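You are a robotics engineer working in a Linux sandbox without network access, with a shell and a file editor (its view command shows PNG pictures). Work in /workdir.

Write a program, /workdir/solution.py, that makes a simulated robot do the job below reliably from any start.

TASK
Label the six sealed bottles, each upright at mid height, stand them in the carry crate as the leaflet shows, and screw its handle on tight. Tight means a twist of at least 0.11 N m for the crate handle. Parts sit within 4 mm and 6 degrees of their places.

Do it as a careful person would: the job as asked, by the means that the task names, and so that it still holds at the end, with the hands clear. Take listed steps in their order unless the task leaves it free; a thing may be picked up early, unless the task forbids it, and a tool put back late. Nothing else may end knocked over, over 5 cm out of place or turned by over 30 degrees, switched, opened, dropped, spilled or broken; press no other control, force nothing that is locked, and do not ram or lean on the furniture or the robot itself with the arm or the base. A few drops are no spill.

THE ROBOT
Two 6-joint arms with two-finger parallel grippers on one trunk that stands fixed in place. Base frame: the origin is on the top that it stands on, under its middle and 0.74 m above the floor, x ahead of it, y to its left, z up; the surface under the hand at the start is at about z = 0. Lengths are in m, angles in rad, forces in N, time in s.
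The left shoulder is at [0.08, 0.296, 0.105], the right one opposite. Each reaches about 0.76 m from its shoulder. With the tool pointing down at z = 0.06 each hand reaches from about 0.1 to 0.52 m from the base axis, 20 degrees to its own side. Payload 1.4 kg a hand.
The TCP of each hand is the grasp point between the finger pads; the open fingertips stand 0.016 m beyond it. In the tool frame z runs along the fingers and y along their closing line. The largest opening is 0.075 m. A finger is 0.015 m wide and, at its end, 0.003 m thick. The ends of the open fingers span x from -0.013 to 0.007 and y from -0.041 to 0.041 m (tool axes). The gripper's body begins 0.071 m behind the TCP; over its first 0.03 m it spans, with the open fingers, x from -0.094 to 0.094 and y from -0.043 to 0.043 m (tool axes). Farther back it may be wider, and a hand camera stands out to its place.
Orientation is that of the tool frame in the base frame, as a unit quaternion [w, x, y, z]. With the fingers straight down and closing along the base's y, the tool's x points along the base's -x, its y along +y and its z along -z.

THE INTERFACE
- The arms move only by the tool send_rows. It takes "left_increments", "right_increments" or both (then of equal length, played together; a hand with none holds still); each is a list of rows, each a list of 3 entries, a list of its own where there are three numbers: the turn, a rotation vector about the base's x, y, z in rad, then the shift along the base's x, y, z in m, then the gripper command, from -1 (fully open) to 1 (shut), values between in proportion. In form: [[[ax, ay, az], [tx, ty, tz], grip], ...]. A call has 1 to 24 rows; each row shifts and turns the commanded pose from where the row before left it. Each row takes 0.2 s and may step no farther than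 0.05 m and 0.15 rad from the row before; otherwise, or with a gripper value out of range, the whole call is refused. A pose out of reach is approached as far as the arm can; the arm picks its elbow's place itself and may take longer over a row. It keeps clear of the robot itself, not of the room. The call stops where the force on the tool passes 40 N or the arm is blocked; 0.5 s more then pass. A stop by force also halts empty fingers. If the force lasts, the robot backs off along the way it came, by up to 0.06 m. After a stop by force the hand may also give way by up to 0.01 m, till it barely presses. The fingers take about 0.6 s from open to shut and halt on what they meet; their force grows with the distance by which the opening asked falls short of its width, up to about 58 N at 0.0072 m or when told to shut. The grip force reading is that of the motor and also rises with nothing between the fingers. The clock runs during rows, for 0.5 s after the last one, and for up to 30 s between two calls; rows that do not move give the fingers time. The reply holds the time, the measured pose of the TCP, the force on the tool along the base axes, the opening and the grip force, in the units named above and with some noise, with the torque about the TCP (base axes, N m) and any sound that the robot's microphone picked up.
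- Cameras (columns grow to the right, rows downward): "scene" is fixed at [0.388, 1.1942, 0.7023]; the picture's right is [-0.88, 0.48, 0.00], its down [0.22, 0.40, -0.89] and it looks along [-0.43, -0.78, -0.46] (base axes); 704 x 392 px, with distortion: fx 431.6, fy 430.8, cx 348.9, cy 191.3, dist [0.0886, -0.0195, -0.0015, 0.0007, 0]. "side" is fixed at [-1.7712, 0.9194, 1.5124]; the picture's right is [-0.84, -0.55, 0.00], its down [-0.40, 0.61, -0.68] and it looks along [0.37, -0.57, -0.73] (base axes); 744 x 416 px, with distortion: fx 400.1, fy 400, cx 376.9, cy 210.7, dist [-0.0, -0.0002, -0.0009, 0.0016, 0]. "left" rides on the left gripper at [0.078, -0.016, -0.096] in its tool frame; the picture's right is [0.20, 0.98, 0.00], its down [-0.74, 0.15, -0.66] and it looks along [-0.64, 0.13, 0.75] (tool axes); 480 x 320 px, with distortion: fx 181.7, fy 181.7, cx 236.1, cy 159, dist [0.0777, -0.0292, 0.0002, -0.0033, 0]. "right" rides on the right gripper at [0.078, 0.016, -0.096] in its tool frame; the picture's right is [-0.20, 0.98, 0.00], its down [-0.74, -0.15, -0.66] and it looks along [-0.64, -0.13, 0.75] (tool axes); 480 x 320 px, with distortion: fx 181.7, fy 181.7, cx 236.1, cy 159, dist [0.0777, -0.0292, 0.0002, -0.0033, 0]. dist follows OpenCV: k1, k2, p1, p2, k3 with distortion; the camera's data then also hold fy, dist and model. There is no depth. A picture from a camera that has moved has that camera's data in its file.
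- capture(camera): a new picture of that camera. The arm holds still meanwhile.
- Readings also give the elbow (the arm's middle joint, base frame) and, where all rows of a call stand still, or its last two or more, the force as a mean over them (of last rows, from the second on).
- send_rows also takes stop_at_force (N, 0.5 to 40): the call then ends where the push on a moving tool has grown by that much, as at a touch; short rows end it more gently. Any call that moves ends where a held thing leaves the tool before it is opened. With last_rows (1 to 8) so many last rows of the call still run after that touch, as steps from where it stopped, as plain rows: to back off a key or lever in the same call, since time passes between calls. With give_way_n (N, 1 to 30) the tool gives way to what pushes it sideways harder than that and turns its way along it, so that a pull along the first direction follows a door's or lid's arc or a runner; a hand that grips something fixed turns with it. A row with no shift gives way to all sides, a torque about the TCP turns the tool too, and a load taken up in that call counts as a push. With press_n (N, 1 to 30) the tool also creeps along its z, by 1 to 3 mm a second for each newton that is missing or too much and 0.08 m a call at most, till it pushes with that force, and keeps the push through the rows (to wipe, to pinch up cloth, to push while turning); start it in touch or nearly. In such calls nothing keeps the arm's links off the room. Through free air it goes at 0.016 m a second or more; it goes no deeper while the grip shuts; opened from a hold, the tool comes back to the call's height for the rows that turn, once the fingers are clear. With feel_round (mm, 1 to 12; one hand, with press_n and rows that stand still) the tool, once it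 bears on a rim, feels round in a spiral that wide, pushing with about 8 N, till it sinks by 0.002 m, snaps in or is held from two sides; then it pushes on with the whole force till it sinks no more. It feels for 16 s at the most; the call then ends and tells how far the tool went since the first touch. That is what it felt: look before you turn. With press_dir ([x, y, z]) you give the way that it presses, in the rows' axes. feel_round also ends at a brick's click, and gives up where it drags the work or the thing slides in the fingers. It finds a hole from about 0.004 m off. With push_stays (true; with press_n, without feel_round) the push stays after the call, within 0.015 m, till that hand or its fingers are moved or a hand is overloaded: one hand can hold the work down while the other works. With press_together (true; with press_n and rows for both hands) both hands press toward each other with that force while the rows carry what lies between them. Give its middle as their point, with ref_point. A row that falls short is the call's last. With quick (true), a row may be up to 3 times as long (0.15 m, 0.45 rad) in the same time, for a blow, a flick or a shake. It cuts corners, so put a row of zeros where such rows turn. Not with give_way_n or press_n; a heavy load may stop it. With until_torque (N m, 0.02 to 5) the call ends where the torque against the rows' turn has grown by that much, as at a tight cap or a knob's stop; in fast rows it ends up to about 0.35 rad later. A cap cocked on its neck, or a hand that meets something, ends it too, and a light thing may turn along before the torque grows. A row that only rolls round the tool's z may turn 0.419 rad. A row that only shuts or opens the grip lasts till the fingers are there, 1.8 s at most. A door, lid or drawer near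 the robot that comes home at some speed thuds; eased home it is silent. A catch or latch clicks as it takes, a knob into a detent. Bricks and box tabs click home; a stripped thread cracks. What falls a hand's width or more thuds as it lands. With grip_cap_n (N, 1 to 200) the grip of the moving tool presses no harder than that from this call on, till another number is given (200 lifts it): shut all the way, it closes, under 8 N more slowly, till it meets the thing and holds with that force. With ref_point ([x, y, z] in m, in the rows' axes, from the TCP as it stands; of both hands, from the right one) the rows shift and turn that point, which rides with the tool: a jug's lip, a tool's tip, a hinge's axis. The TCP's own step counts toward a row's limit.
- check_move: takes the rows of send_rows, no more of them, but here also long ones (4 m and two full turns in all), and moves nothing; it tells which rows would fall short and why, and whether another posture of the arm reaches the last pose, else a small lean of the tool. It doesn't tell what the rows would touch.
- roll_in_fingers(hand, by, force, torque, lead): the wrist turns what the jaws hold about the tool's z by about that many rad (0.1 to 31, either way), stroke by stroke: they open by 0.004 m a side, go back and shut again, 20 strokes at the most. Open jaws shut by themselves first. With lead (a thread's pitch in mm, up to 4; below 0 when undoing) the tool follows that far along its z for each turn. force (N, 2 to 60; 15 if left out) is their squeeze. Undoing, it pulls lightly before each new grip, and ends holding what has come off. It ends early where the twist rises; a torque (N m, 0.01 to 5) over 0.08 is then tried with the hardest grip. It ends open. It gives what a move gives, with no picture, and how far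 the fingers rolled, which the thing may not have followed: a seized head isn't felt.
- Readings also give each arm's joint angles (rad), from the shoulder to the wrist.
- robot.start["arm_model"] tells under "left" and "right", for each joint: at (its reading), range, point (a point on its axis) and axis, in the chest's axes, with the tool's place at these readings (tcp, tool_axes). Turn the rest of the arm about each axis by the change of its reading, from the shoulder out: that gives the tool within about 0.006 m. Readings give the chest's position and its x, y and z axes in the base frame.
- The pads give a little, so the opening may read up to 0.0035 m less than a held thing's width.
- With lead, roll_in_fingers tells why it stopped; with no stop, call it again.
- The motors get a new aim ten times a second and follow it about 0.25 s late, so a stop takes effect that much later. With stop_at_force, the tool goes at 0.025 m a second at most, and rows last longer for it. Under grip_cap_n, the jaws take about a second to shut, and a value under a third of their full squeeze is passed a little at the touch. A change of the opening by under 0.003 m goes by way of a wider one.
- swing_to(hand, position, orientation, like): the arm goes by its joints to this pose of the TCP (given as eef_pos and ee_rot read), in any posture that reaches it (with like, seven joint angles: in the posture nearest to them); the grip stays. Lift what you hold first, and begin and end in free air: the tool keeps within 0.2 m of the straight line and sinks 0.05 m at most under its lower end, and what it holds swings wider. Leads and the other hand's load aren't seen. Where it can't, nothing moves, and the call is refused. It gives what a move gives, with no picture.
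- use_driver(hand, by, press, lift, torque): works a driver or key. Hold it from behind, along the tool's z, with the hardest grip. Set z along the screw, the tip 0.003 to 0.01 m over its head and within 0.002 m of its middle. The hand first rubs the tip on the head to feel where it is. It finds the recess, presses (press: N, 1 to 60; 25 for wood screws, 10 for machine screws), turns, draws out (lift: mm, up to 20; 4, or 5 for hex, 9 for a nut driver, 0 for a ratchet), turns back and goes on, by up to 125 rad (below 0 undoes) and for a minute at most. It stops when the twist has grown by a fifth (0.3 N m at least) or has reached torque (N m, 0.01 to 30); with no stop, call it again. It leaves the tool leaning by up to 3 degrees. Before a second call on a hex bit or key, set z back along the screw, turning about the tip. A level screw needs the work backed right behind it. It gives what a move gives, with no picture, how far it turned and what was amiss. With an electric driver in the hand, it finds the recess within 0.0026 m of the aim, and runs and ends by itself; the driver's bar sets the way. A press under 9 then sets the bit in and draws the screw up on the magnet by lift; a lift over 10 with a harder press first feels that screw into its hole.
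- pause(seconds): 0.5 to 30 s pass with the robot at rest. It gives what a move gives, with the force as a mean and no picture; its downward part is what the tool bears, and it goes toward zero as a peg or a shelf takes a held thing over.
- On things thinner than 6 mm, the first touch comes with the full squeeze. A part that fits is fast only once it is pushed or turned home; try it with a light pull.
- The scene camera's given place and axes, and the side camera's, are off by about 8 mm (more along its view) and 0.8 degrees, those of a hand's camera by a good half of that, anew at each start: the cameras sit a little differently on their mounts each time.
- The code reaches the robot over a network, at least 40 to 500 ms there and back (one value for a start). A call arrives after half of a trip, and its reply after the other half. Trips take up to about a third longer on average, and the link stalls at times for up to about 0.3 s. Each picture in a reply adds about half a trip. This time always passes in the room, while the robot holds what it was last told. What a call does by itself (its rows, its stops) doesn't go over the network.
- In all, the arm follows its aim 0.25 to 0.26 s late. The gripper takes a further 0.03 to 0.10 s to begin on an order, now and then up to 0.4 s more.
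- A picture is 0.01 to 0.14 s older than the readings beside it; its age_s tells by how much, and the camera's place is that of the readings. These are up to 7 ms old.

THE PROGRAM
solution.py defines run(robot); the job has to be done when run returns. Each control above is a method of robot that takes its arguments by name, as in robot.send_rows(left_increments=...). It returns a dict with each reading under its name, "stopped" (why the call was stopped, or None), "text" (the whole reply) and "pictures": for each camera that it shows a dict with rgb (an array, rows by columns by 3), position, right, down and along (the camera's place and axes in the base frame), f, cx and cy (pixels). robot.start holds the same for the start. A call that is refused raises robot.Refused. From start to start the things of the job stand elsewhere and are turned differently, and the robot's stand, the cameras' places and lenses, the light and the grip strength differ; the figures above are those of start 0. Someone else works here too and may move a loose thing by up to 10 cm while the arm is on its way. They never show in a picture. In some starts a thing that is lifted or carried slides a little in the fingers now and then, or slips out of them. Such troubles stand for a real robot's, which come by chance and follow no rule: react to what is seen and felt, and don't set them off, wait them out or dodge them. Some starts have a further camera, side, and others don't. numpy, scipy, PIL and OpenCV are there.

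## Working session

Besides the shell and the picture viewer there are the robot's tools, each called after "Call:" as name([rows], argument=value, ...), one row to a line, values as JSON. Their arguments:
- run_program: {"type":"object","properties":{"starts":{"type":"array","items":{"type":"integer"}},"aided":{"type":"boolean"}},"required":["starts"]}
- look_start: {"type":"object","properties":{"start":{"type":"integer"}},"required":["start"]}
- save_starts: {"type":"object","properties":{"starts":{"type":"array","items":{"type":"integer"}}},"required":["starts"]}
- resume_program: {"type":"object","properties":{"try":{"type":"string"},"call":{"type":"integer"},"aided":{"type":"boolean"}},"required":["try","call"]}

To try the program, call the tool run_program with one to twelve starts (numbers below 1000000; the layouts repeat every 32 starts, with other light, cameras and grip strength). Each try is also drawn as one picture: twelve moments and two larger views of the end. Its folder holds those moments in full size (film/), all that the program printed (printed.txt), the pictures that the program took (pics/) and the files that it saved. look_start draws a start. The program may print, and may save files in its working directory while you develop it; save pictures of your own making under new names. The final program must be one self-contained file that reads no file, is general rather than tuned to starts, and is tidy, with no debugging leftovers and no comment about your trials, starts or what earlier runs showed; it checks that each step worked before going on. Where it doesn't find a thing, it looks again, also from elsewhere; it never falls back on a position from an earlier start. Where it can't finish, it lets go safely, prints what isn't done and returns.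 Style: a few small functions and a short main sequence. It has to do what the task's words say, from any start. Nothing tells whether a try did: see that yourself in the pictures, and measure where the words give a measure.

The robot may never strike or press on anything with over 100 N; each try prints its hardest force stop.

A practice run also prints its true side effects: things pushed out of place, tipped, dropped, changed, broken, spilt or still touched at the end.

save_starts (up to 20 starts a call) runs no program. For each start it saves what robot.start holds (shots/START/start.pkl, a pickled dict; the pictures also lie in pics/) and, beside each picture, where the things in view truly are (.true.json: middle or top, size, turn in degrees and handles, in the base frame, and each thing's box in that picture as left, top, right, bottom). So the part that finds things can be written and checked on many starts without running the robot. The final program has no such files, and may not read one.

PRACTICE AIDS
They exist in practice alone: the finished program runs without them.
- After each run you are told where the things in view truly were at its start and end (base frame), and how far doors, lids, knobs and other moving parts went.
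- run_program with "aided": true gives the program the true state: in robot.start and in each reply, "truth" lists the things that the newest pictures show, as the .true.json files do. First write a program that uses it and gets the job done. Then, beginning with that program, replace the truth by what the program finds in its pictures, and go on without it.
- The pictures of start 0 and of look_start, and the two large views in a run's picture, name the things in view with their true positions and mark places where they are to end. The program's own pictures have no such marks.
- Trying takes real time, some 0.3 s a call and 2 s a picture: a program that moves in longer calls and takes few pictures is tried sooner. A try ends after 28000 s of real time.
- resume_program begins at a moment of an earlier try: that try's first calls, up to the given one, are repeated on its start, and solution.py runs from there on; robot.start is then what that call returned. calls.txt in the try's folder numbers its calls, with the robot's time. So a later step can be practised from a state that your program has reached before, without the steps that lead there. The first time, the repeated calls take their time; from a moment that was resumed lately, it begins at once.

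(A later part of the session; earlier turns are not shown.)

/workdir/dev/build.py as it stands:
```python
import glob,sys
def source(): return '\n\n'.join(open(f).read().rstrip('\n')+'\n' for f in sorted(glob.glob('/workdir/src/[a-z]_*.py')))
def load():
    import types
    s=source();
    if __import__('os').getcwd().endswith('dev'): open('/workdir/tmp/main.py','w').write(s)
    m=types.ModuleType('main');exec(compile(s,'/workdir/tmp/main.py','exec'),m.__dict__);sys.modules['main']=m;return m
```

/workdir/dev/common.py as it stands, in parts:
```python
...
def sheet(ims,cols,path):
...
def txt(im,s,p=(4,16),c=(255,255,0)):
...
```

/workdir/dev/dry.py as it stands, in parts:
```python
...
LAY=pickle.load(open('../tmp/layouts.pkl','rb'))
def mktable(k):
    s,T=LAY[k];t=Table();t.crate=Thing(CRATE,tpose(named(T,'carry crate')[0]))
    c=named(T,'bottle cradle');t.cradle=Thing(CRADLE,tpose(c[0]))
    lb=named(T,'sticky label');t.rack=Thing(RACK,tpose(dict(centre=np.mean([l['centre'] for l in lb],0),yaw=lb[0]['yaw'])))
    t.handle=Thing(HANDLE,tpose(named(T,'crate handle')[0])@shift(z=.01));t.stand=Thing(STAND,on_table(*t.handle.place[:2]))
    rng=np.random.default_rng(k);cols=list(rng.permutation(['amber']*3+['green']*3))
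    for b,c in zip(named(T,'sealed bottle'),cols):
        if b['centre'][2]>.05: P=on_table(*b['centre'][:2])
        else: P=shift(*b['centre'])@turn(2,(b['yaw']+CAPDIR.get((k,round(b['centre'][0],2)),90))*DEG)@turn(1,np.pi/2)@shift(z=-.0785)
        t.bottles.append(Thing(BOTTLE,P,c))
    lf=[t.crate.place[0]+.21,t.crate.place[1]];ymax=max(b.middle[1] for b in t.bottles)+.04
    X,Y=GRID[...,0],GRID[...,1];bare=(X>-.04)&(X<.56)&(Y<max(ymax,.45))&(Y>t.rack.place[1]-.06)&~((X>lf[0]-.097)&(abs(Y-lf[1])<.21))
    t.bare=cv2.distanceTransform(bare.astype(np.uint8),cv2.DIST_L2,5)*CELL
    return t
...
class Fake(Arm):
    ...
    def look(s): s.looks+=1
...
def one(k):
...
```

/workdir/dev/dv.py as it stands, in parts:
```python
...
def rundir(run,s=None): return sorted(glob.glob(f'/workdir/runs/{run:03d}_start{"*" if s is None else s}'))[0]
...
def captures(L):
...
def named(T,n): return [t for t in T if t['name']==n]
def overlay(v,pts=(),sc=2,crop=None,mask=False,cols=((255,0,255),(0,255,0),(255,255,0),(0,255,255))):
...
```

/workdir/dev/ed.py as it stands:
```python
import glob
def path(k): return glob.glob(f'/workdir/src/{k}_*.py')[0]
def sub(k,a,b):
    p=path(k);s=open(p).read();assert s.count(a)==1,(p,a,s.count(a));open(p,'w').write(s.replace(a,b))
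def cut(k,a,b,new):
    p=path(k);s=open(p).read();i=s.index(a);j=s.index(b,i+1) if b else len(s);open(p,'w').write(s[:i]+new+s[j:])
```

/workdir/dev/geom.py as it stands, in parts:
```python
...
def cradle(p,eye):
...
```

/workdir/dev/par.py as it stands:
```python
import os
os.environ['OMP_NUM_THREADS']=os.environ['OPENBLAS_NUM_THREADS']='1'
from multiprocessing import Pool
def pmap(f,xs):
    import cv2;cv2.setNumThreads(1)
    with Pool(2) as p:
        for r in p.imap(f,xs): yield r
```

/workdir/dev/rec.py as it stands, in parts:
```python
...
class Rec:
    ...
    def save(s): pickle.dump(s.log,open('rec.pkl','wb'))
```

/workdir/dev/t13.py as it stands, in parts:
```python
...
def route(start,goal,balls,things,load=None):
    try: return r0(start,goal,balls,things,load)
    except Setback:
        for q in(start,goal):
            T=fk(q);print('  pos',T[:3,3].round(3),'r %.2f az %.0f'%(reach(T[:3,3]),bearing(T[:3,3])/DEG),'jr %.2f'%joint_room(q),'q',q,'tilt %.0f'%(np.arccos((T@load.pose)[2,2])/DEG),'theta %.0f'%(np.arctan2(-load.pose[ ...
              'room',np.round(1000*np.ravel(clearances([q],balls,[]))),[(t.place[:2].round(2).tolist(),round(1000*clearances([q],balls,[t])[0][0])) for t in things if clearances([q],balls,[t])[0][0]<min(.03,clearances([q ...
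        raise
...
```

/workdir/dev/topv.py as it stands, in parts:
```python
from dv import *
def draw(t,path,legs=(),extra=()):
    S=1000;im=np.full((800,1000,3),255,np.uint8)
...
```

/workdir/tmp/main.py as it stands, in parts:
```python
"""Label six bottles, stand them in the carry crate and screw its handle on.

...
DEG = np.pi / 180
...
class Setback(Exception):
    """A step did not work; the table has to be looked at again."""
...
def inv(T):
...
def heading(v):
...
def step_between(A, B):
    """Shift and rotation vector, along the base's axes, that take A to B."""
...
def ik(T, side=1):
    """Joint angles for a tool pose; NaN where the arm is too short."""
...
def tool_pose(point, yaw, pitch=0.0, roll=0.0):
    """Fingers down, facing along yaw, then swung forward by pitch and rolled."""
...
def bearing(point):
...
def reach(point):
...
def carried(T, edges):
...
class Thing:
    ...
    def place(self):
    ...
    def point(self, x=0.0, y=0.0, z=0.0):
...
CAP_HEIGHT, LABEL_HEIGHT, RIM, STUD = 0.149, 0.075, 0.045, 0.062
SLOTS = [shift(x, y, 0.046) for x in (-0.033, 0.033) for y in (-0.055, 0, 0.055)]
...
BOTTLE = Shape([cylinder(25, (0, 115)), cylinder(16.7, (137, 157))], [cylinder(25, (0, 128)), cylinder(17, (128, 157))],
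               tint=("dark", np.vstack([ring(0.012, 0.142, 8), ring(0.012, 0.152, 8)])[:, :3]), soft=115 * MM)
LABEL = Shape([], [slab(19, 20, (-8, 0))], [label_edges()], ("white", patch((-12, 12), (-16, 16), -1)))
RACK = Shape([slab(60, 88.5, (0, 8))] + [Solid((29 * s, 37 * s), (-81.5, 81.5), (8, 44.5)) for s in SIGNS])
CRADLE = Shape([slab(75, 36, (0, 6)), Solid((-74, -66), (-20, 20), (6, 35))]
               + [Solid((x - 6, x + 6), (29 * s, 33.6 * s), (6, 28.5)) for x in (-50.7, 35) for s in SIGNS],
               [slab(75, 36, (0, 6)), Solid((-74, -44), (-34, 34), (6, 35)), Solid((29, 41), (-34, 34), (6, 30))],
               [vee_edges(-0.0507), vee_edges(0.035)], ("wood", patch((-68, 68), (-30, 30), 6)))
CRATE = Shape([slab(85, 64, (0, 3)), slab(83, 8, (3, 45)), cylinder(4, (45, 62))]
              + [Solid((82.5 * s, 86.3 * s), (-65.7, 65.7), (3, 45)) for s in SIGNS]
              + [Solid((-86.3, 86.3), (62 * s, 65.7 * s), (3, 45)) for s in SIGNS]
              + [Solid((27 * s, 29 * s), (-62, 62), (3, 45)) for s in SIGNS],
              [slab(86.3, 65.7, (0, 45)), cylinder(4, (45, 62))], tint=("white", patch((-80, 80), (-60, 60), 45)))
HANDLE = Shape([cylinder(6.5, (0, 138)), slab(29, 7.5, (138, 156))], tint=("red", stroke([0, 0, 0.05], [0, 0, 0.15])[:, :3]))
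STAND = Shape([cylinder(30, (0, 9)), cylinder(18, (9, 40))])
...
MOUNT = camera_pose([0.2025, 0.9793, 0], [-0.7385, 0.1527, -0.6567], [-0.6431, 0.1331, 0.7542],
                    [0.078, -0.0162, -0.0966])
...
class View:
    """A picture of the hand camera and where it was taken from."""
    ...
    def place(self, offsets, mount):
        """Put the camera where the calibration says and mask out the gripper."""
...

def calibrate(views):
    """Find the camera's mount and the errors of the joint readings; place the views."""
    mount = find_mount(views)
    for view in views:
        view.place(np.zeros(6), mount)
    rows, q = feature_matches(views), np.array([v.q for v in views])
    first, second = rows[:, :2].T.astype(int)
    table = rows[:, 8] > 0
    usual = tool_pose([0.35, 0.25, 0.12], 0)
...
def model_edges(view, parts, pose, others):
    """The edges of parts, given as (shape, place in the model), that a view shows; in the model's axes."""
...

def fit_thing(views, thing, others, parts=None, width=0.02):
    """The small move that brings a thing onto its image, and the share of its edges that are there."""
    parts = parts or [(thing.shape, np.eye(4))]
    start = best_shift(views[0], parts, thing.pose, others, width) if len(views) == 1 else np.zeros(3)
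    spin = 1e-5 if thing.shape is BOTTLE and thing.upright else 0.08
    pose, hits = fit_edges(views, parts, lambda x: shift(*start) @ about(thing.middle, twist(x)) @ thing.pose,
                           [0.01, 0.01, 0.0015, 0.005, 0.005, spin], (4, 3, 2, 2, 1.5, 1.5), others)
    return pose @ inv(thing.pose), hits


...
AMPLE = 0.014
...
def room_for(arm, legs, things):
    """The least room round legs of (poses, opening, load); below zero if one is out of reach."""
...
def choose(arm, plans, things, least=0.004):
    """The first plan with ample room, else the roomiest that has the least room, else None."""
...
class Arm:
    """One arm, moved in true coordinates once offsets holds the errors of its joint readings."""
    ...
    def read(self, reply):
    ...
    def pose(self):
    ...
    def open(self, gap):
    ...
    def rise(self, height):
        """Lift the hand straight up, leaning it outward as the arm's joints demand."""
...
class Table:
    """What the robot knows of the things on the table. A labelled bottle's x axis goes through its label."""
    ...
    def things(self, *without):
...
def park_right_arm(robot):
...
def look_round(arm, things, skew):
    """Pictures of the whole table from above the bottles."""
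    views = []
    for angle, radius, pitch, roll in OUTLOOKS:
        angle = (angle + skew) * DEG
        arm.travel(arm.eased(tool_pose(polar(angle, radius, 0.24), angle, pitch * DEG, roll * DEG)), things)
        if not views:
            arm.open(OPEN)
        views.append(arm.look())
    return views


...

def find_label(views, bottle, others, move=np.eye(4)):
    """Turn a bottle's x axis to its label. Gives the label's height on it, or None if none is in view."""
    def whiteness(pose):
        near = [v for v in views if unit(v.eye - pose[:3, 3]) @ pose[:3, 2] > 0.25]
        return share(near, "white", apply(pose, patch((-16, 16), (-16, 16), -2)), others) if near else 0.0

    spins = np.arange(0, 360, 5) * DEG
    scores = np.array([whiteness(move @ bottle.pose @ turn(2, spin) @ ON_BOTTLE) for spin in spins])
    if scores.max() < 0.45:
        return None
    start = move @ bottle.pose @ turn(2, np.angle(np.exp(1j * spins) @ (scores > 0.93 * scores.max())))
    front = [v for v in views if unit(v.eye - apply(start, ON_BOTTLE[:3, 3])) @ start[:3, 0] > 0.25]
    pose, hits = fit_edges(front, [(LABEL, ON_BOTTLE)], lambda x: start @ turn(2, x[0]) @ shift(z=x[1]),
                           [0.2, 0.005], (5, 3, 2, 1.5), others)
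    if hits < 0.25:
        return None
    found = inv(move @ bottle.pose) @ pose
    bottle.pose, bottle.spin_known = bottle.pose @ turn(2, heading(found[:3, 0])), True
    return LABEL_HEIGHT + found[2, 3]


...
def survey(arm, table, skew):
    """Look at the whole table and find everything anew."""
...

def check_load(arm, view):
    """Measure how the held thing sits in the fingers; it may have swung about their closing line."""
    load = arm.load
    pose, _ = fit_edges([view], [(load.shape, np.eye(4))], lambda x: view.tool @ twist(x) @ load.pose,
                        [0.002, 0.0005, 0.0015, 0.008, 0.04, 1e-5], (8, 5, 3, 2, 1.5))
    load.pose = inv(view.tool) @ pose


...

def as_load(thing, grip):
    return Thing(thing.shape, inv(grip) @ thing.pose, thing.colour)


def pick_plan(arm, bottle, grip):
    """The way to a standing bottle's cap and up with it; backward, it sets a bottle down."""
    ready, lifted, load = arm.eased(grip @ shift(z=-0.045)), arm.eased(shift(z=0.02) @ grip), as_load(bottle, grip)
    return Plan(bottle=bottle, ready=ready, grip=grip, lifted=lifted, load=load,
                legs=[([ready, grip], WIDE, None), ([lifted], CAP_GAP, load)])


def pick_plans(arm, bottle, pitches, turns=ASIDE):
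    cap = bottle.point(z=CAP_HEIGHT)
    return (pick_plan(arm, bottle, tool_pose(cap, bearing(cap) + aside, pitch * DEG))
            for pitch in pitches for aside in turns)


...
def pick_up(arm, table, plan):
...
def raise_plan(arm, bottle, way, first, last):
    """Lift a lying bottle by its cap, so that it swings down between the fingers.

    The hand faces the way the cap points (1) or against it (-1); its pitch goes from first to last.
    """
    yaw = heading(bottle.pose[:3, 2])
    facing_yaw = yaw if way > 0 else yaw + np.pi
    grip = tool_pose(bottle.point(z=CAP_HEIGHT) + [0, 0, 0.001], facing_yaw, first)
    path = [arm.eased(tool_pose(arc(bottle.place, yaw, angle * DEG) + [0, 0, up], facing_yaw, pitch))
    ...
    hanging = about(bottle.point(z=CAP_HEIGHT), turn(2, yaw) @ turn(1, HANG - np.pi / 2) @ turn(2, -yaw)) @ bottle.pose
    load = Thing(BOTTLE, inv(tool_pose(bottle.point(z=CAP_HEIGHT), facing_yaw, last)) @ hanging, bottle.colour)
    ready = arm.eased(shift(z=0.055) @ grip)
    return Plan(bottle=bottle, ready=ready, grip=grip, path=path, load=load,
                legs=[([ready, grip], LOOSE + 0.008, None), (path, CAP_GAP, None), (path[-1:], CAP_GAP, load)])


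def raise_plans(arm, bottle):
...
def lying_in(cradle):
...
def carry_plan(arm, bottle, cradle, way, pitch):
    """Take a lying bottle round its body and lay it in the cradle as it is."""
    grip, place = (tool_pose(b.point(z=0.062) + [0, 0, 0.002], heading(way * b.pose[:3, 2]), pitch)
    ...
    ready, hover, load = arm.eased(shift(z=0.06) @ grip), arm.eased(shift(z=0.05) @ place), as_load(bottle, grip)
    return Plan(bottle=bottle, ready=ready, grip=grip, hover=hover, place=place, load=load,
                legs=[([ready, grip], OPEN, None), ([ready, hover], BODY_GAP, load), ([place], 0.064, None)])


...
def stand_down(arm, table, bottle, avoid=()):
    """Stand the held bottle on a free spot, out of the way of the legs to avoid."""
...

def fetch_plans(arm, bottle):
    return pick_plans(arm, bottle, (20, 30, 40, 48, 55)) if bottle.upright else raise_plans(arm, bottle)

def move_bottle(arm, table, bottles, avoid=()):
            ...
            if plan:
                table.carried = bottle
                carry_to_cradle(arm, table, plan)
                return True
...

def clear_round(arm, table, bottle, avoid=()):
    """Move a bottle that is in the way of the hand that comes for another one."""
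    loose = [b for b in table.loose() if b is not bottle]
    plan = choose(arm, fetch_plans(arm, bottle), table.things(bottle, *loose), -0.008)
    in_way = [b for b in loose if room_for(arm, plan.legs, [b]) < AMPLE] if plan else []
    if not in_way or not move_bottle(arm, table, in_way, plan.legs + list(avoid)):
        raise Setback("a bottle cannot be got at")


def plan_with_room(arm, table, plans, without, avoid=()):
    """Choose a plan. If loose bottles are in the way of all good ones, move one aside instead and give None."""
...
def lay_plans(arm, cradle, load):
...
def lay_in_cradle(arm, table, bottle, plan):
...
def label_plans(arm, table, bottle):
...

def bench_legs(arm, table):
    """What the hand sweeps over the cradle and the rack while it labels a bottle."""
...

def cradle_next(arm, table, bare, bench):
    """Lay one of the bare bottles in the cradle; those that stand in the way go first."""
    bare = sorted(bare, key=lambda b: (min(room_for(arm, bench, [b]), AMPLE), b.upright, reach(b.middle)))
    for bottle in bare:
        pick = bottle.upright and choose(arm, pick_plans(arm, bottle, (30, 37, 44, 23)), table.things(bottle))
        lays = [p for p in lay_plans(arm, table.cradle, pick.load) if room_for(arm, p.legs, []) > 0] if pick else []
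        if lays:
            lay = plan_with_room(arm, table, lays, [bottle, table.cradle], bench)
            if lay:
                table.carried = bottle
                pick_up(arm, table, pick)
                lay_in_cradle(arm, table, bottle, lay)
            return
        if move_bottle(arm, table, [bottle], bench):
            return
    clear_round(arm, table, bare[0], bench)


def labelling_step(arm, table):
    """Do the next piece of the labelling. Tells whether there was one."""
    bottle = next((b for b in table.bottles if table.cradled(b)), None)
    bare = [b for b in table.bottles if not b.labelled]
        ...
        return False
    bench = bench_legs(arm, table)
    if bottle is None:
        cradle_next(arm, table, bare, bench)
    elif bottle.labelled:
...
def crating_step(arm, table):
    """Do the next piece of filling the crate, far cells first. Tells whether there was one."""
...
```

View /workdir/tmp/a.png

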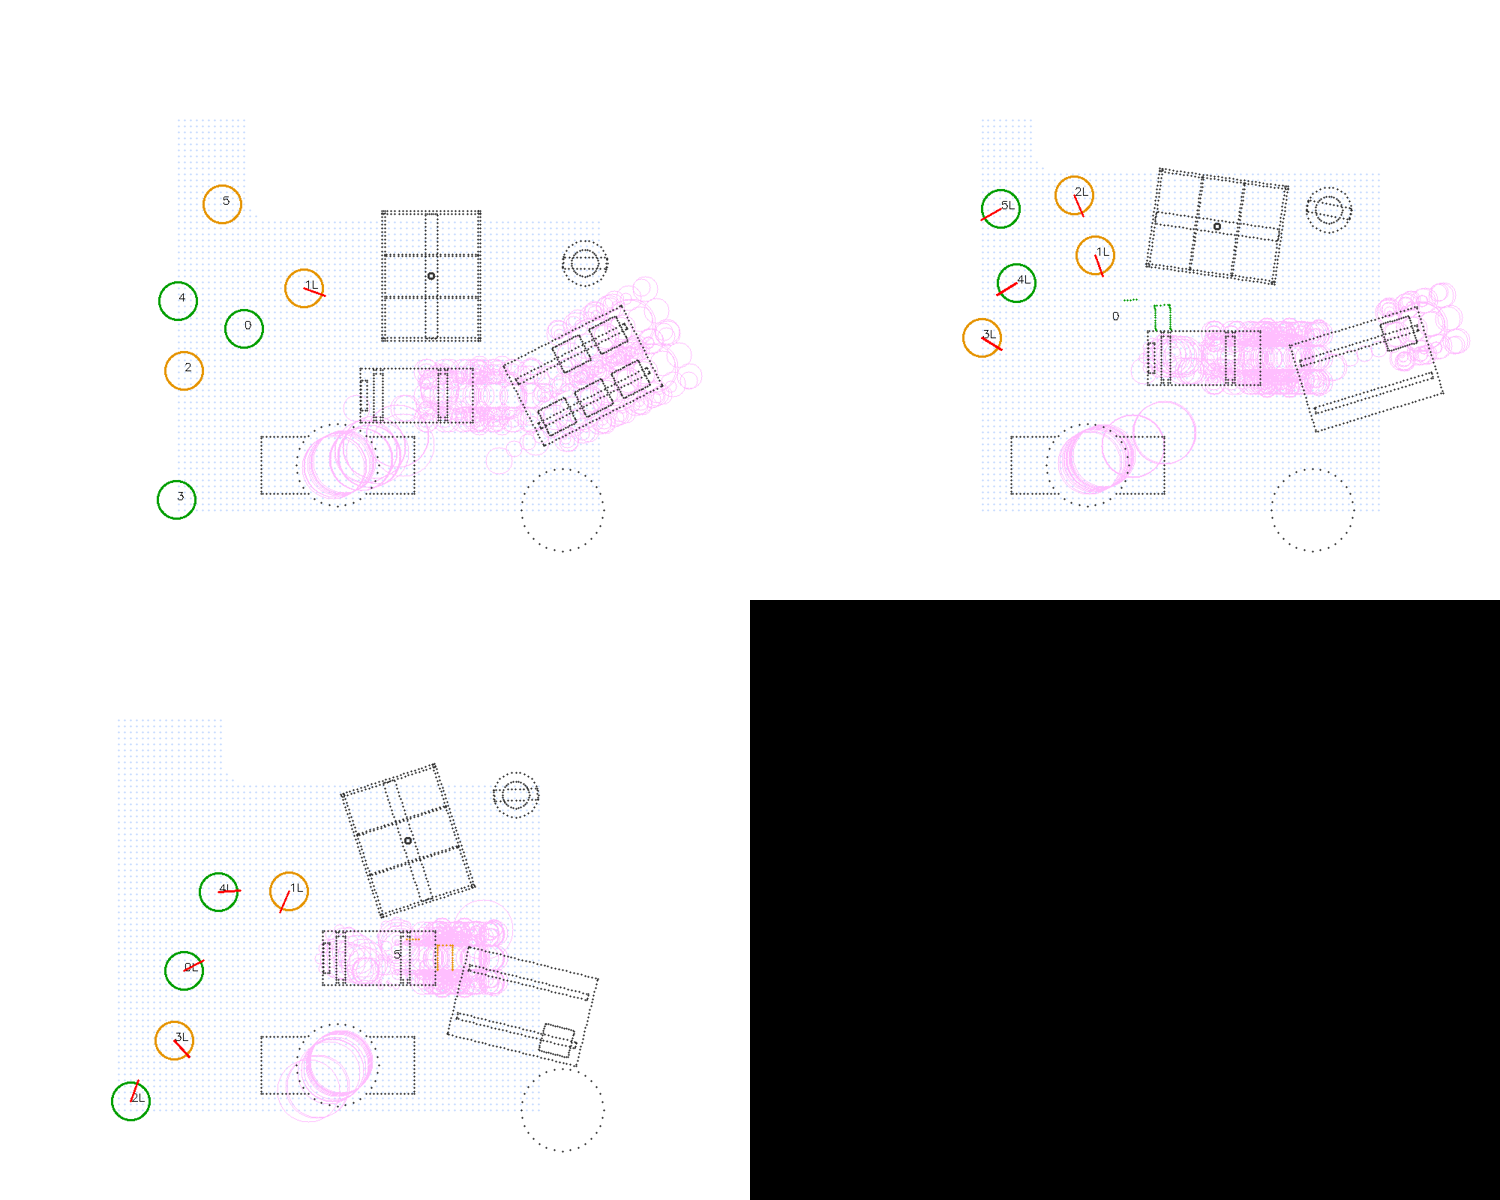

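```bash
cd /workdir/dev; cat > /tmp/e1.py <<'EOF'
from ed import *
cut('h','def cradle_next(','def labelling_step','''def cradle_next(arm, table, bare, bench):
    """Lay one of the bare bottles in the cradle; those that lie, or stand in the way, go first."""
    bare = sorted(bare, key=lambda b: (b.upright, min(room_for(arm, bench, [b]), AMPLE), reach(b.middle)))
    for bottle in bare:
        if not bottle.upright:
            if move_bottle(arm, table, [bottle], bench) or clear_round(arm, table, bottle, bench):
                return
            continue
        pick = choose(arm, pick_plans(arm, bottle, (30, 37, 44, 23)), table.things(bottle))
        lays = [p for p in lay_plans(arm, table.cradle, pick.load) if room_for(arm, p.legs, []) > 0] if pick else []
        if lays:
            lay = plan_with_room(arm, table, lays, [bottle, table.cradle], bench)
            if lay:
                pick_up(arm, table, pick)
                lay_in_cradle(arm, table, bottle, lay)
            return
    if not move_bottle(arm, table, bare, bench) and not any(clear_round(arm, table, b, bench) for b in bare):
        raise Setback("no bare bottle can be got at")


''')
cut('g','def clear_round(','def plan_with_room','''def clear_round(arm, table, bottle, avoid=()):
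    """Move a bottle that is in the way of the hand that comes for another one. Tells whether it did."""
    loose = [b for b in table.loose() if b is not bottle]
    plan = choose(arm, fetch_plans(arm, table, bottle), table.things(bottle, *loose), -0.008)
    in_way = [b for b in loose if room_for(arm, plan.legs, [b]) < AMPLE] if plan else []
    return bool(in_way) and move_bottle(arm, table, in_way, plan.legs + list(avoid))


''')
cut('g','def fetch_plans(','def clear_round','''def fetch_plans(arm, table, bottle):
    """All ways to take a bottle from where it is."""
    if bottle.upright:
        yield from pick_plans(arm, bottle, (20, 30, 40, 48, 55))
        return
    if not any(map(table.cradled, table.bottles)):
        yield from (carry_plan(arm, bottle, table.cradle, way, pitch * DEG) for way in SIGNS for pitch in (5, -5, 15, -12))
    yield from raise_plans(arm, bottle)


def move_bottle(arm, table, bottles, avoid=()):
    """Put one of some bottles somewhere else. Tells whether one could be got at."""
    for bottle in bottles:
        plan = choose(arm, fetch_plans(arm, table, bottle), table.things(bottle), 0.001)
        if plan:
            plan.act(arm, table, plan)
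            if arm.load:
                stand_down(arm, table, bottle, avoid)
            return True
    return False


''')
sub('g','return Plan(bottle=bottle, ready=ready, grip=grip, lifted','return Plan(act=pick_up, bottle=bottle, ready=ready, grip=grip, lifted')
sub('g','return Plan(bottle=bottle, ready=ready, grip=grip, path','return Plan(act=raise_up, bottle=bottle, ready=ready, grip=grip, path')
sub('g','return Plan(bottle=bottle, ready=ready, grip=grip, hover','return Plan(act=carry_to_cradle, bottle=bottle, ready=ready, grip=grip, hover')
sub('g','''def as_load(thing, grip):
    return Thing(thing.shape, inv(grip) @ thing.pose, thing.colour)''','''def as_load(thing, grip, pose=None):
    """A thing as the tool will hold it: its pose in tool axes."""
    return Plan(thing=thing, shape=thing.shape, pose=inv(grip) @ (thing.pose if pose is None else pose))''')
sub('g','load = Thing(BOTTLE, inv(tool_pose(bottle.point(z=CAP_HEIGHT), facing_yaw, last)) @ hanging, bottle.colour)','load = as_load(bottle, tool_pose(bottle.point(z=CAP_HEIGHT), facing_yaw, last), hanging)')
sub('h','''            table.carried = bottle
''','')
sub('i','''            table.carried = bottle
''','')
sub('i','''        arm.look()
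''','')
EOF
PYTHONPATH=. python /tmp/e1.py; cat > t16.py <<'EOF'
from dry import *
k=19;t=mktable(k);arm=Fake(t)
b=[b for b in t.bottles if not b.upright][0]
for p in fetch_plans(arm,t,b):
    print(p.act.__name__,[round(1000*room_for(arm,[l],t.things(b))) for l in p.legs],[(th.place[:2].round(2).tolist(),round(1000*room_for(arm,p.legs,[th]))) for th in t.things(b) if -.9<room_for(arm,p.legs,[th])<.014])
EOF
python t16.py; time python t13.py 31 19
```

```text
carry_to_cradle [-20, -6, 17] [([0.32, 0.27], -20), ([0.28, 0.37], 0)]
carry_to_cradle [-25, -5, 16] [([0.32, 0.27], -25), ([0.28, 0.37], 0)]
carry_to_cradle [-26, -5, 16] [([0.32, 0.27], -26), ([0.28, 0.37], 0)]
carry_to_cradle [-26, -7, 16] [([0.32, 0.27], -26), ([0.28, 0.37], 0)]
carry_to_cradle [-29, -1000, -1000] []
carry_to_cradle [-40, -1000, -1000] []
carry_to_cradle [-25, -1000, -1000] []
carry_to_cradle [-33, -25, -1000] []
raise_up [-13, 10, -6] [([0.2, 0.14], -13), ([0.32, 0.27], -6)]
raise_up [-13, 10, -6] [([0.2, 0.14], -13), ([0.32, 0.27], -6)]
raise_up [-13, 10, -6] [([0.2, 0.14], -13), ([0.32, 0.27], -6)]
raise_up [-12, 10, -2] [([0.2, 0.14], -12), ([0.32, 0.27], -2)]
raise_up [-13, 10, -11] [([0.2, 0.14], -13), ([0.32, 0.27], -11)]
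raise_up [-12, 8, -6] [([0.2, 0.14], -12), ([0.32, 0.27], -6)]
raise_up [-14, 11, -11] [([0.2, 0.14], -14), ([0.32, 0.27], -11)]
raise_up [-1000, -1000, -1000] []
raise_up [-1000, -1000, -1000] []
raise_up [-1000, -1000, -29] []
31 KSrdrd#######pdpd Setback('loop') @ 75s
19 pdpdKSrd***** ok 16s
real	1m15.772s
user	1m31.143s
sys	0m0.136s
```

```bash
cd /workdir/dev; cat > t16.py <<'EOF'
from dry import *
k=31;t=mktable(k);arm=Fake(t)
for th in (23,30,37,44,50):
    load=as_load(Thing(BOTTLE,np.eye(4)),tool_pose([0,0,CAP_HEIGHT],0,th*DEG))
    P=list(lay_plans(arm,t.cradle,load));R=[room_for(arm,p.legs,[]) for p in P]
    print(th,sum(r>0 for r in R),round(max(R)*1000), [round(1000*max(room_for(arm,[p.legs[j]],[]) for p in P)) for j in range(3)])
    print([round(1000*room_for(arm,[p.legs[0]],[])) for p in P[::3]])
print(t.cradle.place)
print(sorted({(round(named(T,'bottle cradle')[0]['centre'][0],3),round(named(T,'bottle cradle')[0]['centre'][1],3),k) for k,(s,T) in LAY.items()}))
EOF
python t16.py
```

```text
23 0 -1000 [-1000, 43, 53]
[-1000, -1000, -1000, -1000, -1000, -1000, -1000, -1000, -1000, -1000, -1000, -1000, -1000, -1000, -1000, -1000]
30 0 -1000 [-1000, 52, 53]
[-1000, -1000, -1000, -1000, -1000, -1000, -1000, -1000, -1000, -1000, -1000, -1000, -1000, -1000, -1000, -1000]
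37 45 25 [25, 52, 53]
[-1000, 24, 24, 25, 22, 23, 24, 25, 22, 23, 24, 25, 22, 23, 24, 25]
44 48 25 [25, 53, 53]
[23, 24, 24, 25, 23, 24, 24, 25, 23, 24, 24, 25, 23, 24, 24, 25]
50 36 25 [25, 50, 53]
[-1000, 24, 24, 25, -1000, 24, 24, 25, -1000, 24, 24, 25, -1000, 24, 24, 25]
[0.15 0.2  0.  ]
[(0.153, 0.195, 31), (0.203, 0.045, 0), (0.203, 0.045, 23), (0.203, 0.145, 13), (0.203, 0.145, 19), (0.203, 0.245, 15), (0.203, 0.245, 30), (0.203, 0.295, 11), (0.253, 0.195, 5), (0.253, 0.195, 6), (0.253, 0.195, 9), (0.253, 0.195, 12), (0.253, 0.195, 16), (0.253, 0.195, 17), (0.253, 0.195, 29), (0.253, 0.245, 8), (0.253, 0.245, 21), (0.253, 0.245, 27), (0.253, 0.245, 28), (0.253, 0.295, 7), (0.253, 0.295, 18), (0.253, 0.395, 2), (0.253, 0.395, 3), (0.253, 0.395, 4), (0.253, 0.395, 10), (0.253, 0.395, 14), (0.253, 0.395, 20), (0.253, 0.395, 22), (0.253, 0.395, 24), (0.253, 0.395, 25), (0.253, 0.395, 26)]
```

```bash
cd /workdir/dev; cat > /tmp/e1.py <<'EOF'
from ed import *
cut('h','def bench_legs(','def labelling_step','''def laying_grips(arm, cradle):
    """The pitches of a cap grip from which a bottle can be laid in the cradle, each with its ways to do so."""
    loads = {pitch: as_load(Thing(BOTTLE, np.eye(4)), tool_pose([0, 0, CAP_HEIGHT], 0, pitch * DEG))
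             for pitch in (30, 37, 44, 23)}
    lays = {pitch: [p for p in lay_plans(arm, cradle, load) if room_for(arm, p.legs, []) > 0] for pitch, load in loads.items()}
    return {pitch: plans for pitch, plans in lays.items() if plans}


def bench_legs(arm, table, grips):
    """What the hand sweeps over the cradle and the rack while it labels a bottle."""
    lying, bare = lying_in(table.cradle), table.things(table.cradle, table.rack, *table.bottles)
    plans = [choose(arm, plans, bare, -1) for plans in (sum(grips.values(), []), raise_plans(arm, lying))]
    plans += [choose(arm, (p for p in label_plans(arm, table, lying) if p.slot is slot), bare) for slot in table.slots]
    return [leg for plan in plans if plan for leg in plan.legs] if table.slots else []


def cradle_next(arm, table, bare, grips, bench):
    """Lay one of the bare bottles in the cradle; those that lie, or stand in the way, go first."""
    bare = sorted(bare, key=lambda b: (b.upright, min(room_for(arm, bench, [b]), AMPLE), reach(b.middle)))
    for bottle in bare:
        if not bottle.upright and (move_bottle(arm, table, [bottle], bench) or clear_round(arm, table, bottle, bench)):
            return
        pick = bottle.upright and choose(arm, pick_plans(arm, bottle, grips), table.things(bottle))
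        if pick:
            lay = plan_with_room(arm, table, grips[pick.pitch], [bottle, table.cradle], bench)
            if lay:
                pick_up(arm, table, pick)
                lay_in_cradle(arm, table, bottle, lay)
            return
    if not move_bottle(arm, table, bare, bench) and not any(clear_round(arm, table, b, bench) for b in bare):
        raise Setback("no bare bottle can be got at")


''')
sub('h','''    bench = bench_legs(arm, table)
    if bottle is None:
        cradle_next(arm, table, bare, bench)''','''    grips = laying_grips(arm, table.cradle)
    bench = bench_legs(arm, table, grips)
    if bottle is None:
        cradle_next(arm, table, bare, grips, bench)''')
sub('g','def pick_plan(arm, bottle, grip):','def pick_plan(arm, bottle, grip, pitch=None):')
sub('g','grip=grip, lifted=lifted, load=load,','grip=grip, lifted=lifted, load=load, pitch=pitch,')
sub('g','bearing(cap) + aside, pitch * DEG))','bearing(cap) + aside, pitch * DEG), pitch)')
open('/workdir/src/j_handle.py','w').write('''# ------------------------------------------------------------------ handle

def handle_step(arm, table):
    return False
''')
open('/workdir/src/k_main.py','w').write('''# -------------------------------------------------------------------- main

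def run(robot):
    park_right_arm(robot)
    arm, table = Arm(robot, "left"), Table()
    arm.rise(0.24)
    survey(arm, table, 0)
    while labelling_step(arm, table) or crating_step(arm, table) or handle_step(arm, table):
        pass
''')
EOF
PYTHONPATH=. python /tmp/e1.py
cat > harness.py <<'EOF'
"""dev harness: logs skills against the truth, saves the state before each skill for resume_program"""
import sys,io,os,pickle,traceback,time,functools
import build,rec
M=build.load()
from main import *
np.set_printoptions(precision=1,suppress=True,linewidth=170)
SH=dict(BOTTLE=BOTTLE,LABEL=LABEL,RACK=RACK,CRADLE=CRADLE,CRATE=CRATE,HANDLE=HANDLE,STAND=STAND,**{f'S{k}':s for k,s in enumerate(SLOTS)})
NAME={BOTTLE:'sealed bottle',CRADLE:'bottle cradle',CRATE:'carry crate',HANDLE:'crate handle',RACK:'sticky label',LABEL:'sticky label',STAND:'handle stand'}
class P(pickle.Pickler):
    def persistent_id(s,o):
        if isinstance(o,rec.Rec): return 'robot'
        return next((k for k,v in SH.items() if v is o),None)
def dumps(o): f=io.BytesIO();P(f).dump(o);return f.getvalue()
def loads(b,robot=None):
    u=pickle.Unpickler(io.BytesIO(b));u.persistent_load=lambda k:robot if k=='robot' else SH[k];return u.load()
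G=Plan(robot=None,base=0,states={},f=None,notes=[])
def n(): return G.base+len(G.robot.log)-1
def log(*a): print(*a,file=G.f,flush=True)
def nearest(name,p):
    T=[t for t in G.robot.truth or [] if t['name']==name]
    return min(T,key=lambda t:np.linalg.norm(t['centre']-p)) if T else None
def err(thing):
    p=thing.middle
    t=nearest(NAME[thing.shape],p)
    if t is None or thing.shape is RACK: return ''
    return 'err %s z %.1f tilt %s yaw %.1f/%s'%(1000*(p-t['centre'])[:2],1000*t['centre'][2],t.get('tilt'),heading(thing.pose[:3,0])/DEG,t['yaw'])
def hook(name,after=None,before=None,obj=M):
    f=getattr(obj,name)
    @functools.wraps(f)
    def g(*a,**k):
        if before: before(*a,**k)
        r=f(*a,**k)
        if after: after(r,*a,**k)
        return r
    setattr(obj,name,g)
def mark(name):
    def b(arm,table,*a,**k):
        G.arm,G.table=arm,table
        if name.endswith('_step'): G.states[n()]=dumps((arm,table))
        else: log(f'[{n()} t{G.robot.last["clock"]:.0f}] {name}',*(['r %.2f az %.0f'%(reach(x.middle),bearing(x.middle)/DEG) for x in a if isinstance(x,Thing)]))
    hook(name,before=b)
for nm in 'survey labelling_step crating_step handle_step pick_up raise_up carry_to_cradle stand_down lay_in_cradle take_label stick_label put_in_crate take_handle mount_handle tighten let_go'.split():
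    if hasattr(M,nm): mark(nm)
def a_fit(r,views,thing,others,parts=None,*a,**k):
    move,hits=r[:2]
    moved=Thing(thing.shape,move@thing.pose)
    log(f'   {n()} fit {NAME[thing.shape].split()[-1]} views {len(views)} move',1000*(moved.middle-thing.middle),'rot',step_between(np.eye(4),move)[1]/DEG,'hits %.2f'%hits,err(moved))
    G.notes.append((n(),'fit',dumps((thing.shape,thing.pose,move,parts,[(o.shape,o.pose) for o in others],views[0].tool,views[0].pose))))
hook('fit_thing',a_fit)
hook('share',lambda r,views,hue,*a,**k: log('      tint',hue,'%.2f'%r) if sys._getframe(2).f_code.co_name=='locate' else None)
def a_label(r,views,bottle,*a,**k):
    t=nearest('sticky label',bottle.point(.025,0,.075));b=nearest('sealed bottle',bottle.middle)
    s=''
    if t and b:
        d=np.array(t['centre'])-b['centre'];s='true height %.1f spin err %.1f'%(78.5+1000*d@bottle.pose[:3,2],np.arctan2(d@bottle.pose[:3,1],d@bottle.pose[:3,0])/DEG)+' radial %.1f'%(1000*np.hypot(d@bottle.pose[:3,1],d@bottle.pose[:3,0]))
    log(f'   {n()} label',r and round(1000*r,1),s)
hook('find_label',a_label)
hook('take',lambda r,arm,*a,**k:log(f'   {n()} gap %.1f'%(1000*arm.gap)),obj=Arm)
hook('settle',lambda r,arm,T,*a,**k:log(f'   {n()} settle',1000*step_between(T,arm.pose)[0],step_between(T,arm.pose)[1]/DEG,'pitch %.0f'%(np.arccos(-T[2,2])/DEG)),obj=Arm)
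hook('play',lambda r,arm,*a,**k:r and log(f'   {n()} STOP',r,G.robot.last['text'][:200]),obj=Arm)
def b_load(arm,*a,**k): G.l0=arm.load.pose
hook('check_load',lambda r,arm,*a,**k:log(f'   {n()} load',1000*step_between(G.l0,arm.load.pose)[0],step_between(G.l0,arm.load.pose)[1]/DEG,err(Thing(arm.load.shape,arm.pose@arm.load.pose))),b_load)
hook('calibrate',lambda r,*a:log('   offsets',r[0]/DEG,'mount',1000*(r[1]-MOUNT)[:3,3]))
def main(robot,body=None,resume=None):
    G.robot=robot=rec.Rec(robot);G.f=open('log.txt','w')
    M.print=lambda *a:(log(f'   {n()} PRINT',*a))
    try:
        if resume:
            import glob
            d=glob.glob(f'/workdir/runs/{resume[0]}*')[0];G.base=resume[1]
            G.arm,G.table=loads(pickle.load(open(d+'/states.pkl','rb'))[0][resume[1]],robot)
            body(robot,G.arm,G.table)
        else: (body or M.run)(robot)
        print('ran to the end at call',n(),'t',robot.last['clock'])
    except Exception as e:
        tb=traceback.extract_tb(e.__traceback__);print(repr(e),'call',n(),'>'.join(f'{f.name}:{f.lineno}' for f in tb[1:] if f.name!='g'))
        try: robot.capture(camera='left');robot.capture(camera='scene')
        except Exception: pass
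    finally:
        robot.save();pickle.dump((G.states,G.notes,G.base),open('states.pkl','wb'));G.f.close()
def steps(robot,arm,table):
    while M.labelling_step(arm,table) or M.crating_step(arm,table) or M.handle_step(arm,table): pass
EOF
cat > ../solution.py <<'EOF'
import sys; sys.path.insert(0,'/workdir/dev')
import harness
def run(robot): harness.main(robot)
EOF
python -c "import harness"; time python dry.py 31 19
```

```text
31 KSrdrd****pd*CCCCCC ok 56s
19 pdpdKSrd*****CCCCCC ok 61s
real	1m2.199s
user	1m56.541s
sys	0m0.129s
```

Call:
run_program(starts=[34], aided=true)

```text
start 34: the program ran to its end; ended at 135 s after 73 calls; force stops 0; side effects: six label is still touched; picture: runs/032_start34/film.png
truly, at the start (base frame, m): carry crate middle [0.424, 0.429, 0.031], turned -88.0 degrees; sealed bottle middle [0.231, 0.654, 0.079], turned -73.0 degrees; sticky label middle [0.25, 0.194, 0.042], turned -167.0 degrees; sealed bottle middle [0.28, 0.528, 0.079], turned 116.0 degrees; sticky label middle [0.261, 0.14, 0.042], turned -167.0 degrees; sealed bottle middle [0.38, 0.591, 0.079], turned 113.0 degrees; sticky label middle [0.273, 0.086, 0.042], turned -167.0 degrees; sealed bottle middle [0.214, 0.74, 0.079], turned -69.0 degrees; sticky label middle [0.314, 0.208, 0.042], turned -167.0 degrees; sealed bottle middle [0.33, 0.683, 0.079], turned 175.0 degrees; sticky label middle [0.326, 0.154, 0.042], turned -167.0 degrees; sealed bottle middle [0.454, 0.705, 0.079], turned -146.0 degrees; crate handle middle [0.436, 0.175, 0.088], turned -123.0 degrees; drip tray middle [0.428, -0.315, 0.011], turned -90.0 degrees; stand base middle [0.318, -0.315, 0.111], turned -90.0 degrees; funnel rail middle [0.509, -0.315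, 0.018], turned -90.0 degrees
truly, at the end (base frame, m): carry crate middle [0.424, 0.429, 0.031], turned -88.0 degrees; sealed bottle middle [0.231, 0.654, 0.079], turned -73.0 degrees; sticky label middle [0.251, 0.385, 0.11], turned -179.0 degrees; sealed bottle middle [0.254, 0.39, 0.043], turned 0.0 degrees; sticky label middle [0.261, 0.14, 0.042], turned -167.0 degrees; sealed bottle middle [0.38, 0.591, 0.079], turned 113.0 degrees; sticky label middle [0.273, 0.086, 0.042], turned -167.0 degrees; sealed bottle middle [0.214, 0.74, 0.079], turned -69.0 degrees; sticky label middle [0.314, 0.208, 0.042], turned -167.0 degrees; sealed bottle middle [0.33, 0.683, 0.079], turned 175.0 degrees; sticky label middle [0.326, 0.154, 0.042], turned -167.0 degrees; sealed bottle middle [0.454, 0.705, 0.079], turned -146.0 degrees; sticky label middle [0.338, 0.101, 0.042], turned -167.0 degrees; crate handle middle [0.436, 0.175, 0.088], turned -123.0 degrees; bottle cradle middle [0.254, 0.402, 0.018], turned -90.0 degrees; label rack middle [0.294, 0.147, 0.023], turned -77.0 degrees
Setback('a thing is not where it was') call 71 run:1622>labelling_step:1497>stick_label:1426>locate:1126
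```

```bash
cd /workdir; cat runs/032_start34/log.txt; cat > dev/show.py <<'EOF'
"""show.py run start call... : overlay of fitted edges (magenta=prior, green=fit)"""
from dv import *
import harness,sys
def fits(run,s=None):
    d=rundir(run,s);L=pickle.load(open(d+'/rec.pkl','rb'));st,notes,base=pickle.load(open(d+'/states.pkl','rb'))
    C={c['k']+base:c for c in captures(L)}
    return C,[(n,harness.loads(b)) for n,k,b in notes if k=='fit'],st
def mkview(c,tool,pose):
    v=View(c['pic'],c['gap']);v.place(ik(tool)-v.q,inv(tool)@pose);return v
if __name__=='__main__':
    run=int(sys.argv[1]);C,F,st=fits(run,None if sys.argv[2]=='-' else sys.argv[2]);ims=[]
    sc=float(os.environ.get('SC',1.6))
    for call in map(int,sys.argv[3:]):
        f=[x for n,x in F if n==call]
        if f:
            shape,pose,move,parts,others,tool,cam=f[0];v=mkview(C[call],tool,cam);O=[harness.Thing(s,p) for s,p in others];parts=parts or [(shape,np.eye(4))]
            im=overlay(v,[carried(P,model_edges(v,parts,P,O)) for P in (pose,move@pose)][0 if os.environ.get('PR') else 1:],sc,cols=((255,0,255),(0,255,0))[0 if os.environ.get('PR') else 1:])
        else:
            im=C[call]['pic']['rgb'];im=cv2.resize(im,(int(480*sc),int(320*sc)))[::-1,::-1]
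        ims.append(txt(im,call))
    sheet(ims,2 if len(ims)>1 else 1,'/workdir/tmp/a.png')
EOF
cd dev; python - <<'EOF'
import re
s=open('show.py').read().replace("from dv import *\nimport harness,sys","import harness,sys,build\nbuild.load=lambda:harness.M\nfrom dv import *")
open('show.py','w').write(s)
EOF
grep -n capture ../runs/032_start34/calls.txt | tail -8
```

```text
[3 t6] survey
   offsets [ 0.1 -0.1 -0.4  0.8  0.8  2.5] mount [ 2.  -2.3  2.5]
   42 fit crate views 19 move [-2.7  1.4  0.3] rot [0.2 0.2 1.8] hits 0.59 err [1.3 0.4] z 31.0 tilt 0 yaw 91.8/-88.0
   42 fit crate views 19 move [-1.  -0.5  1.1] rot [0.2 0.8 1.9] hits 0.29 err [-53.   -1.5] z 31.0 tilt 0 yaw 91.9/-88.0
   42 fit cradle views 19 move [-1.9 -2.8 -0.2] rot [-0.1  0.1 -0.1] hits 0.48 
   42 fit cradle views 19 move [ 2.1  1.8 -0.2] rot [ 0.   0.1 -0.1] hits 0.23 
   42 fit label views 19 move [1.7 0.3 0.6] rot [ 0.3 -0.   2.6] hits 0.43 
   42 fit label views 19 move [ 1.8 -0.9  1.1] rot [ 0.1 -0.2 -2.1] hits 0.37 
   42 fit label views 19 move [ 1.6 -0.2  0.6] rot [-0.1 -0.  -2.5] hits 0.31 
   42 fit handle views 19 move [ 8.7 -0.9 -2.4] rot [-0.2  0.1  4. ] hits 0.56 err [0.7 0.1] z 88.0 tilt 0 yaw 54.0/-123.0
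   42 fit handle views 19 move [-2.2  1.  -0.9] rot [-0.2  0.3  0.5] hits 0.23 err [-202.2 -246. ] z 88.0 tilt 0 yaw 145.5/-123.0
   42 fit bottle views 19 move [ 3.4  4.  -1.4] rot [-0.4 -0.5 -0. ] hits 0.43 err [ 3.4 -0. ] z 79.0 tilt 0 yaw 0.0/116.0
   42 fit bottle views 19 move [ 8.3 14.  -4. ] rot [ 0.2 -0.2 -0. ] hits 0.56 err [6.3 7. ] z 79.0 tilt 0 yaw -0.0/175.0
   42 fit bottle views 19 move [-0.8  4.  -1.3] rot [ 0.6  0.5 -0. ] hits 0.49 err [-0.8  1. ] z 79.0 tilt 0 yaw 0.0/113.0
   42 fit bottle views 19 move [ 3.8 10.1 -3.3] rot [ 0.4 -0.2  0. ] hits 0.44 err [4.8 8.1] z 79.0 tilt 0 yaw -0.0/-73.0
   42 fit bottle views 19 move [ 3.6 15.4 -2.5] rot [ 0.2 -0.4 -0. ] hits 0.53 err [5.6 7.4] z 79.0 tilt 0 yaw -0.0/-69.0
   42 fit bottle views 19 move [ 8.8  7.6 -2.2] rot [-0.1 -0.1 -0. ] hits 0.56 err [ 2.8 -1.4] z 79.0 tilt 0 yaw 0.0/-146.0
[42 t41] pick_up
   44 fit bottle views 1 move [ 2.5  6.5 -2.3] rot [0.1 0.  0. ] hits 0.41 err [5.9 6.5] z 79.0 tilt 0 yaw 0.0/116.0
      tint dark 0.73
   46 settle [ 0.   0.7 -0.3] [-0.1  0.1  0.1] pitch 30
   48 gap 30.4
[49 t86] lay_in_cradle r 0.33 az 46
   52 fit cradle views 1 move [-1.7  0.6  0.2] rot [-0.   0.   0.2] hits 0.51 err [-0.5  2.8] z 18.0 tilt 0 yaw -90.0/-90.0
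      tint wood 0.45
   54 settle [-0.5 -0.  -1. ] [-0.2  0.1 -0. ] pitch 7
[59 t109] take_label
   61 fit label views 1 move [-0.4 -1.1 -0.8] rot [-0.1  0.3 -0.2] hits 0.64 
      tint white 0.77
   64 settle [-0.3 -0.2 -0.2] [-0.1 -0.  -0.3] pitch 5
   67 gap 36.7
[68 t127] stick_label r 0.21 az 22
   71 fit bottle views 1 move [4.8 2.3 0.4] rot [-0.  -0.   0.4] hits 0.41 err [ 3.3 -9.4] z 43.0 tilt 90 yaw -89.6/0.0
      tint dark 0.00
40:40 39.5 s capture
42:42 41.0 s capture
44:44 75.5 s capture
52:52 92.0 s capture
61:61 111.6 s capture
71:71 134.4 s capture
72:72 134.6 s capture
73:73 134.7 s capture
```

```bash
cd /workdir/dev; python show.py 32 - 44 52 61 71
```

```text
(no output)
```

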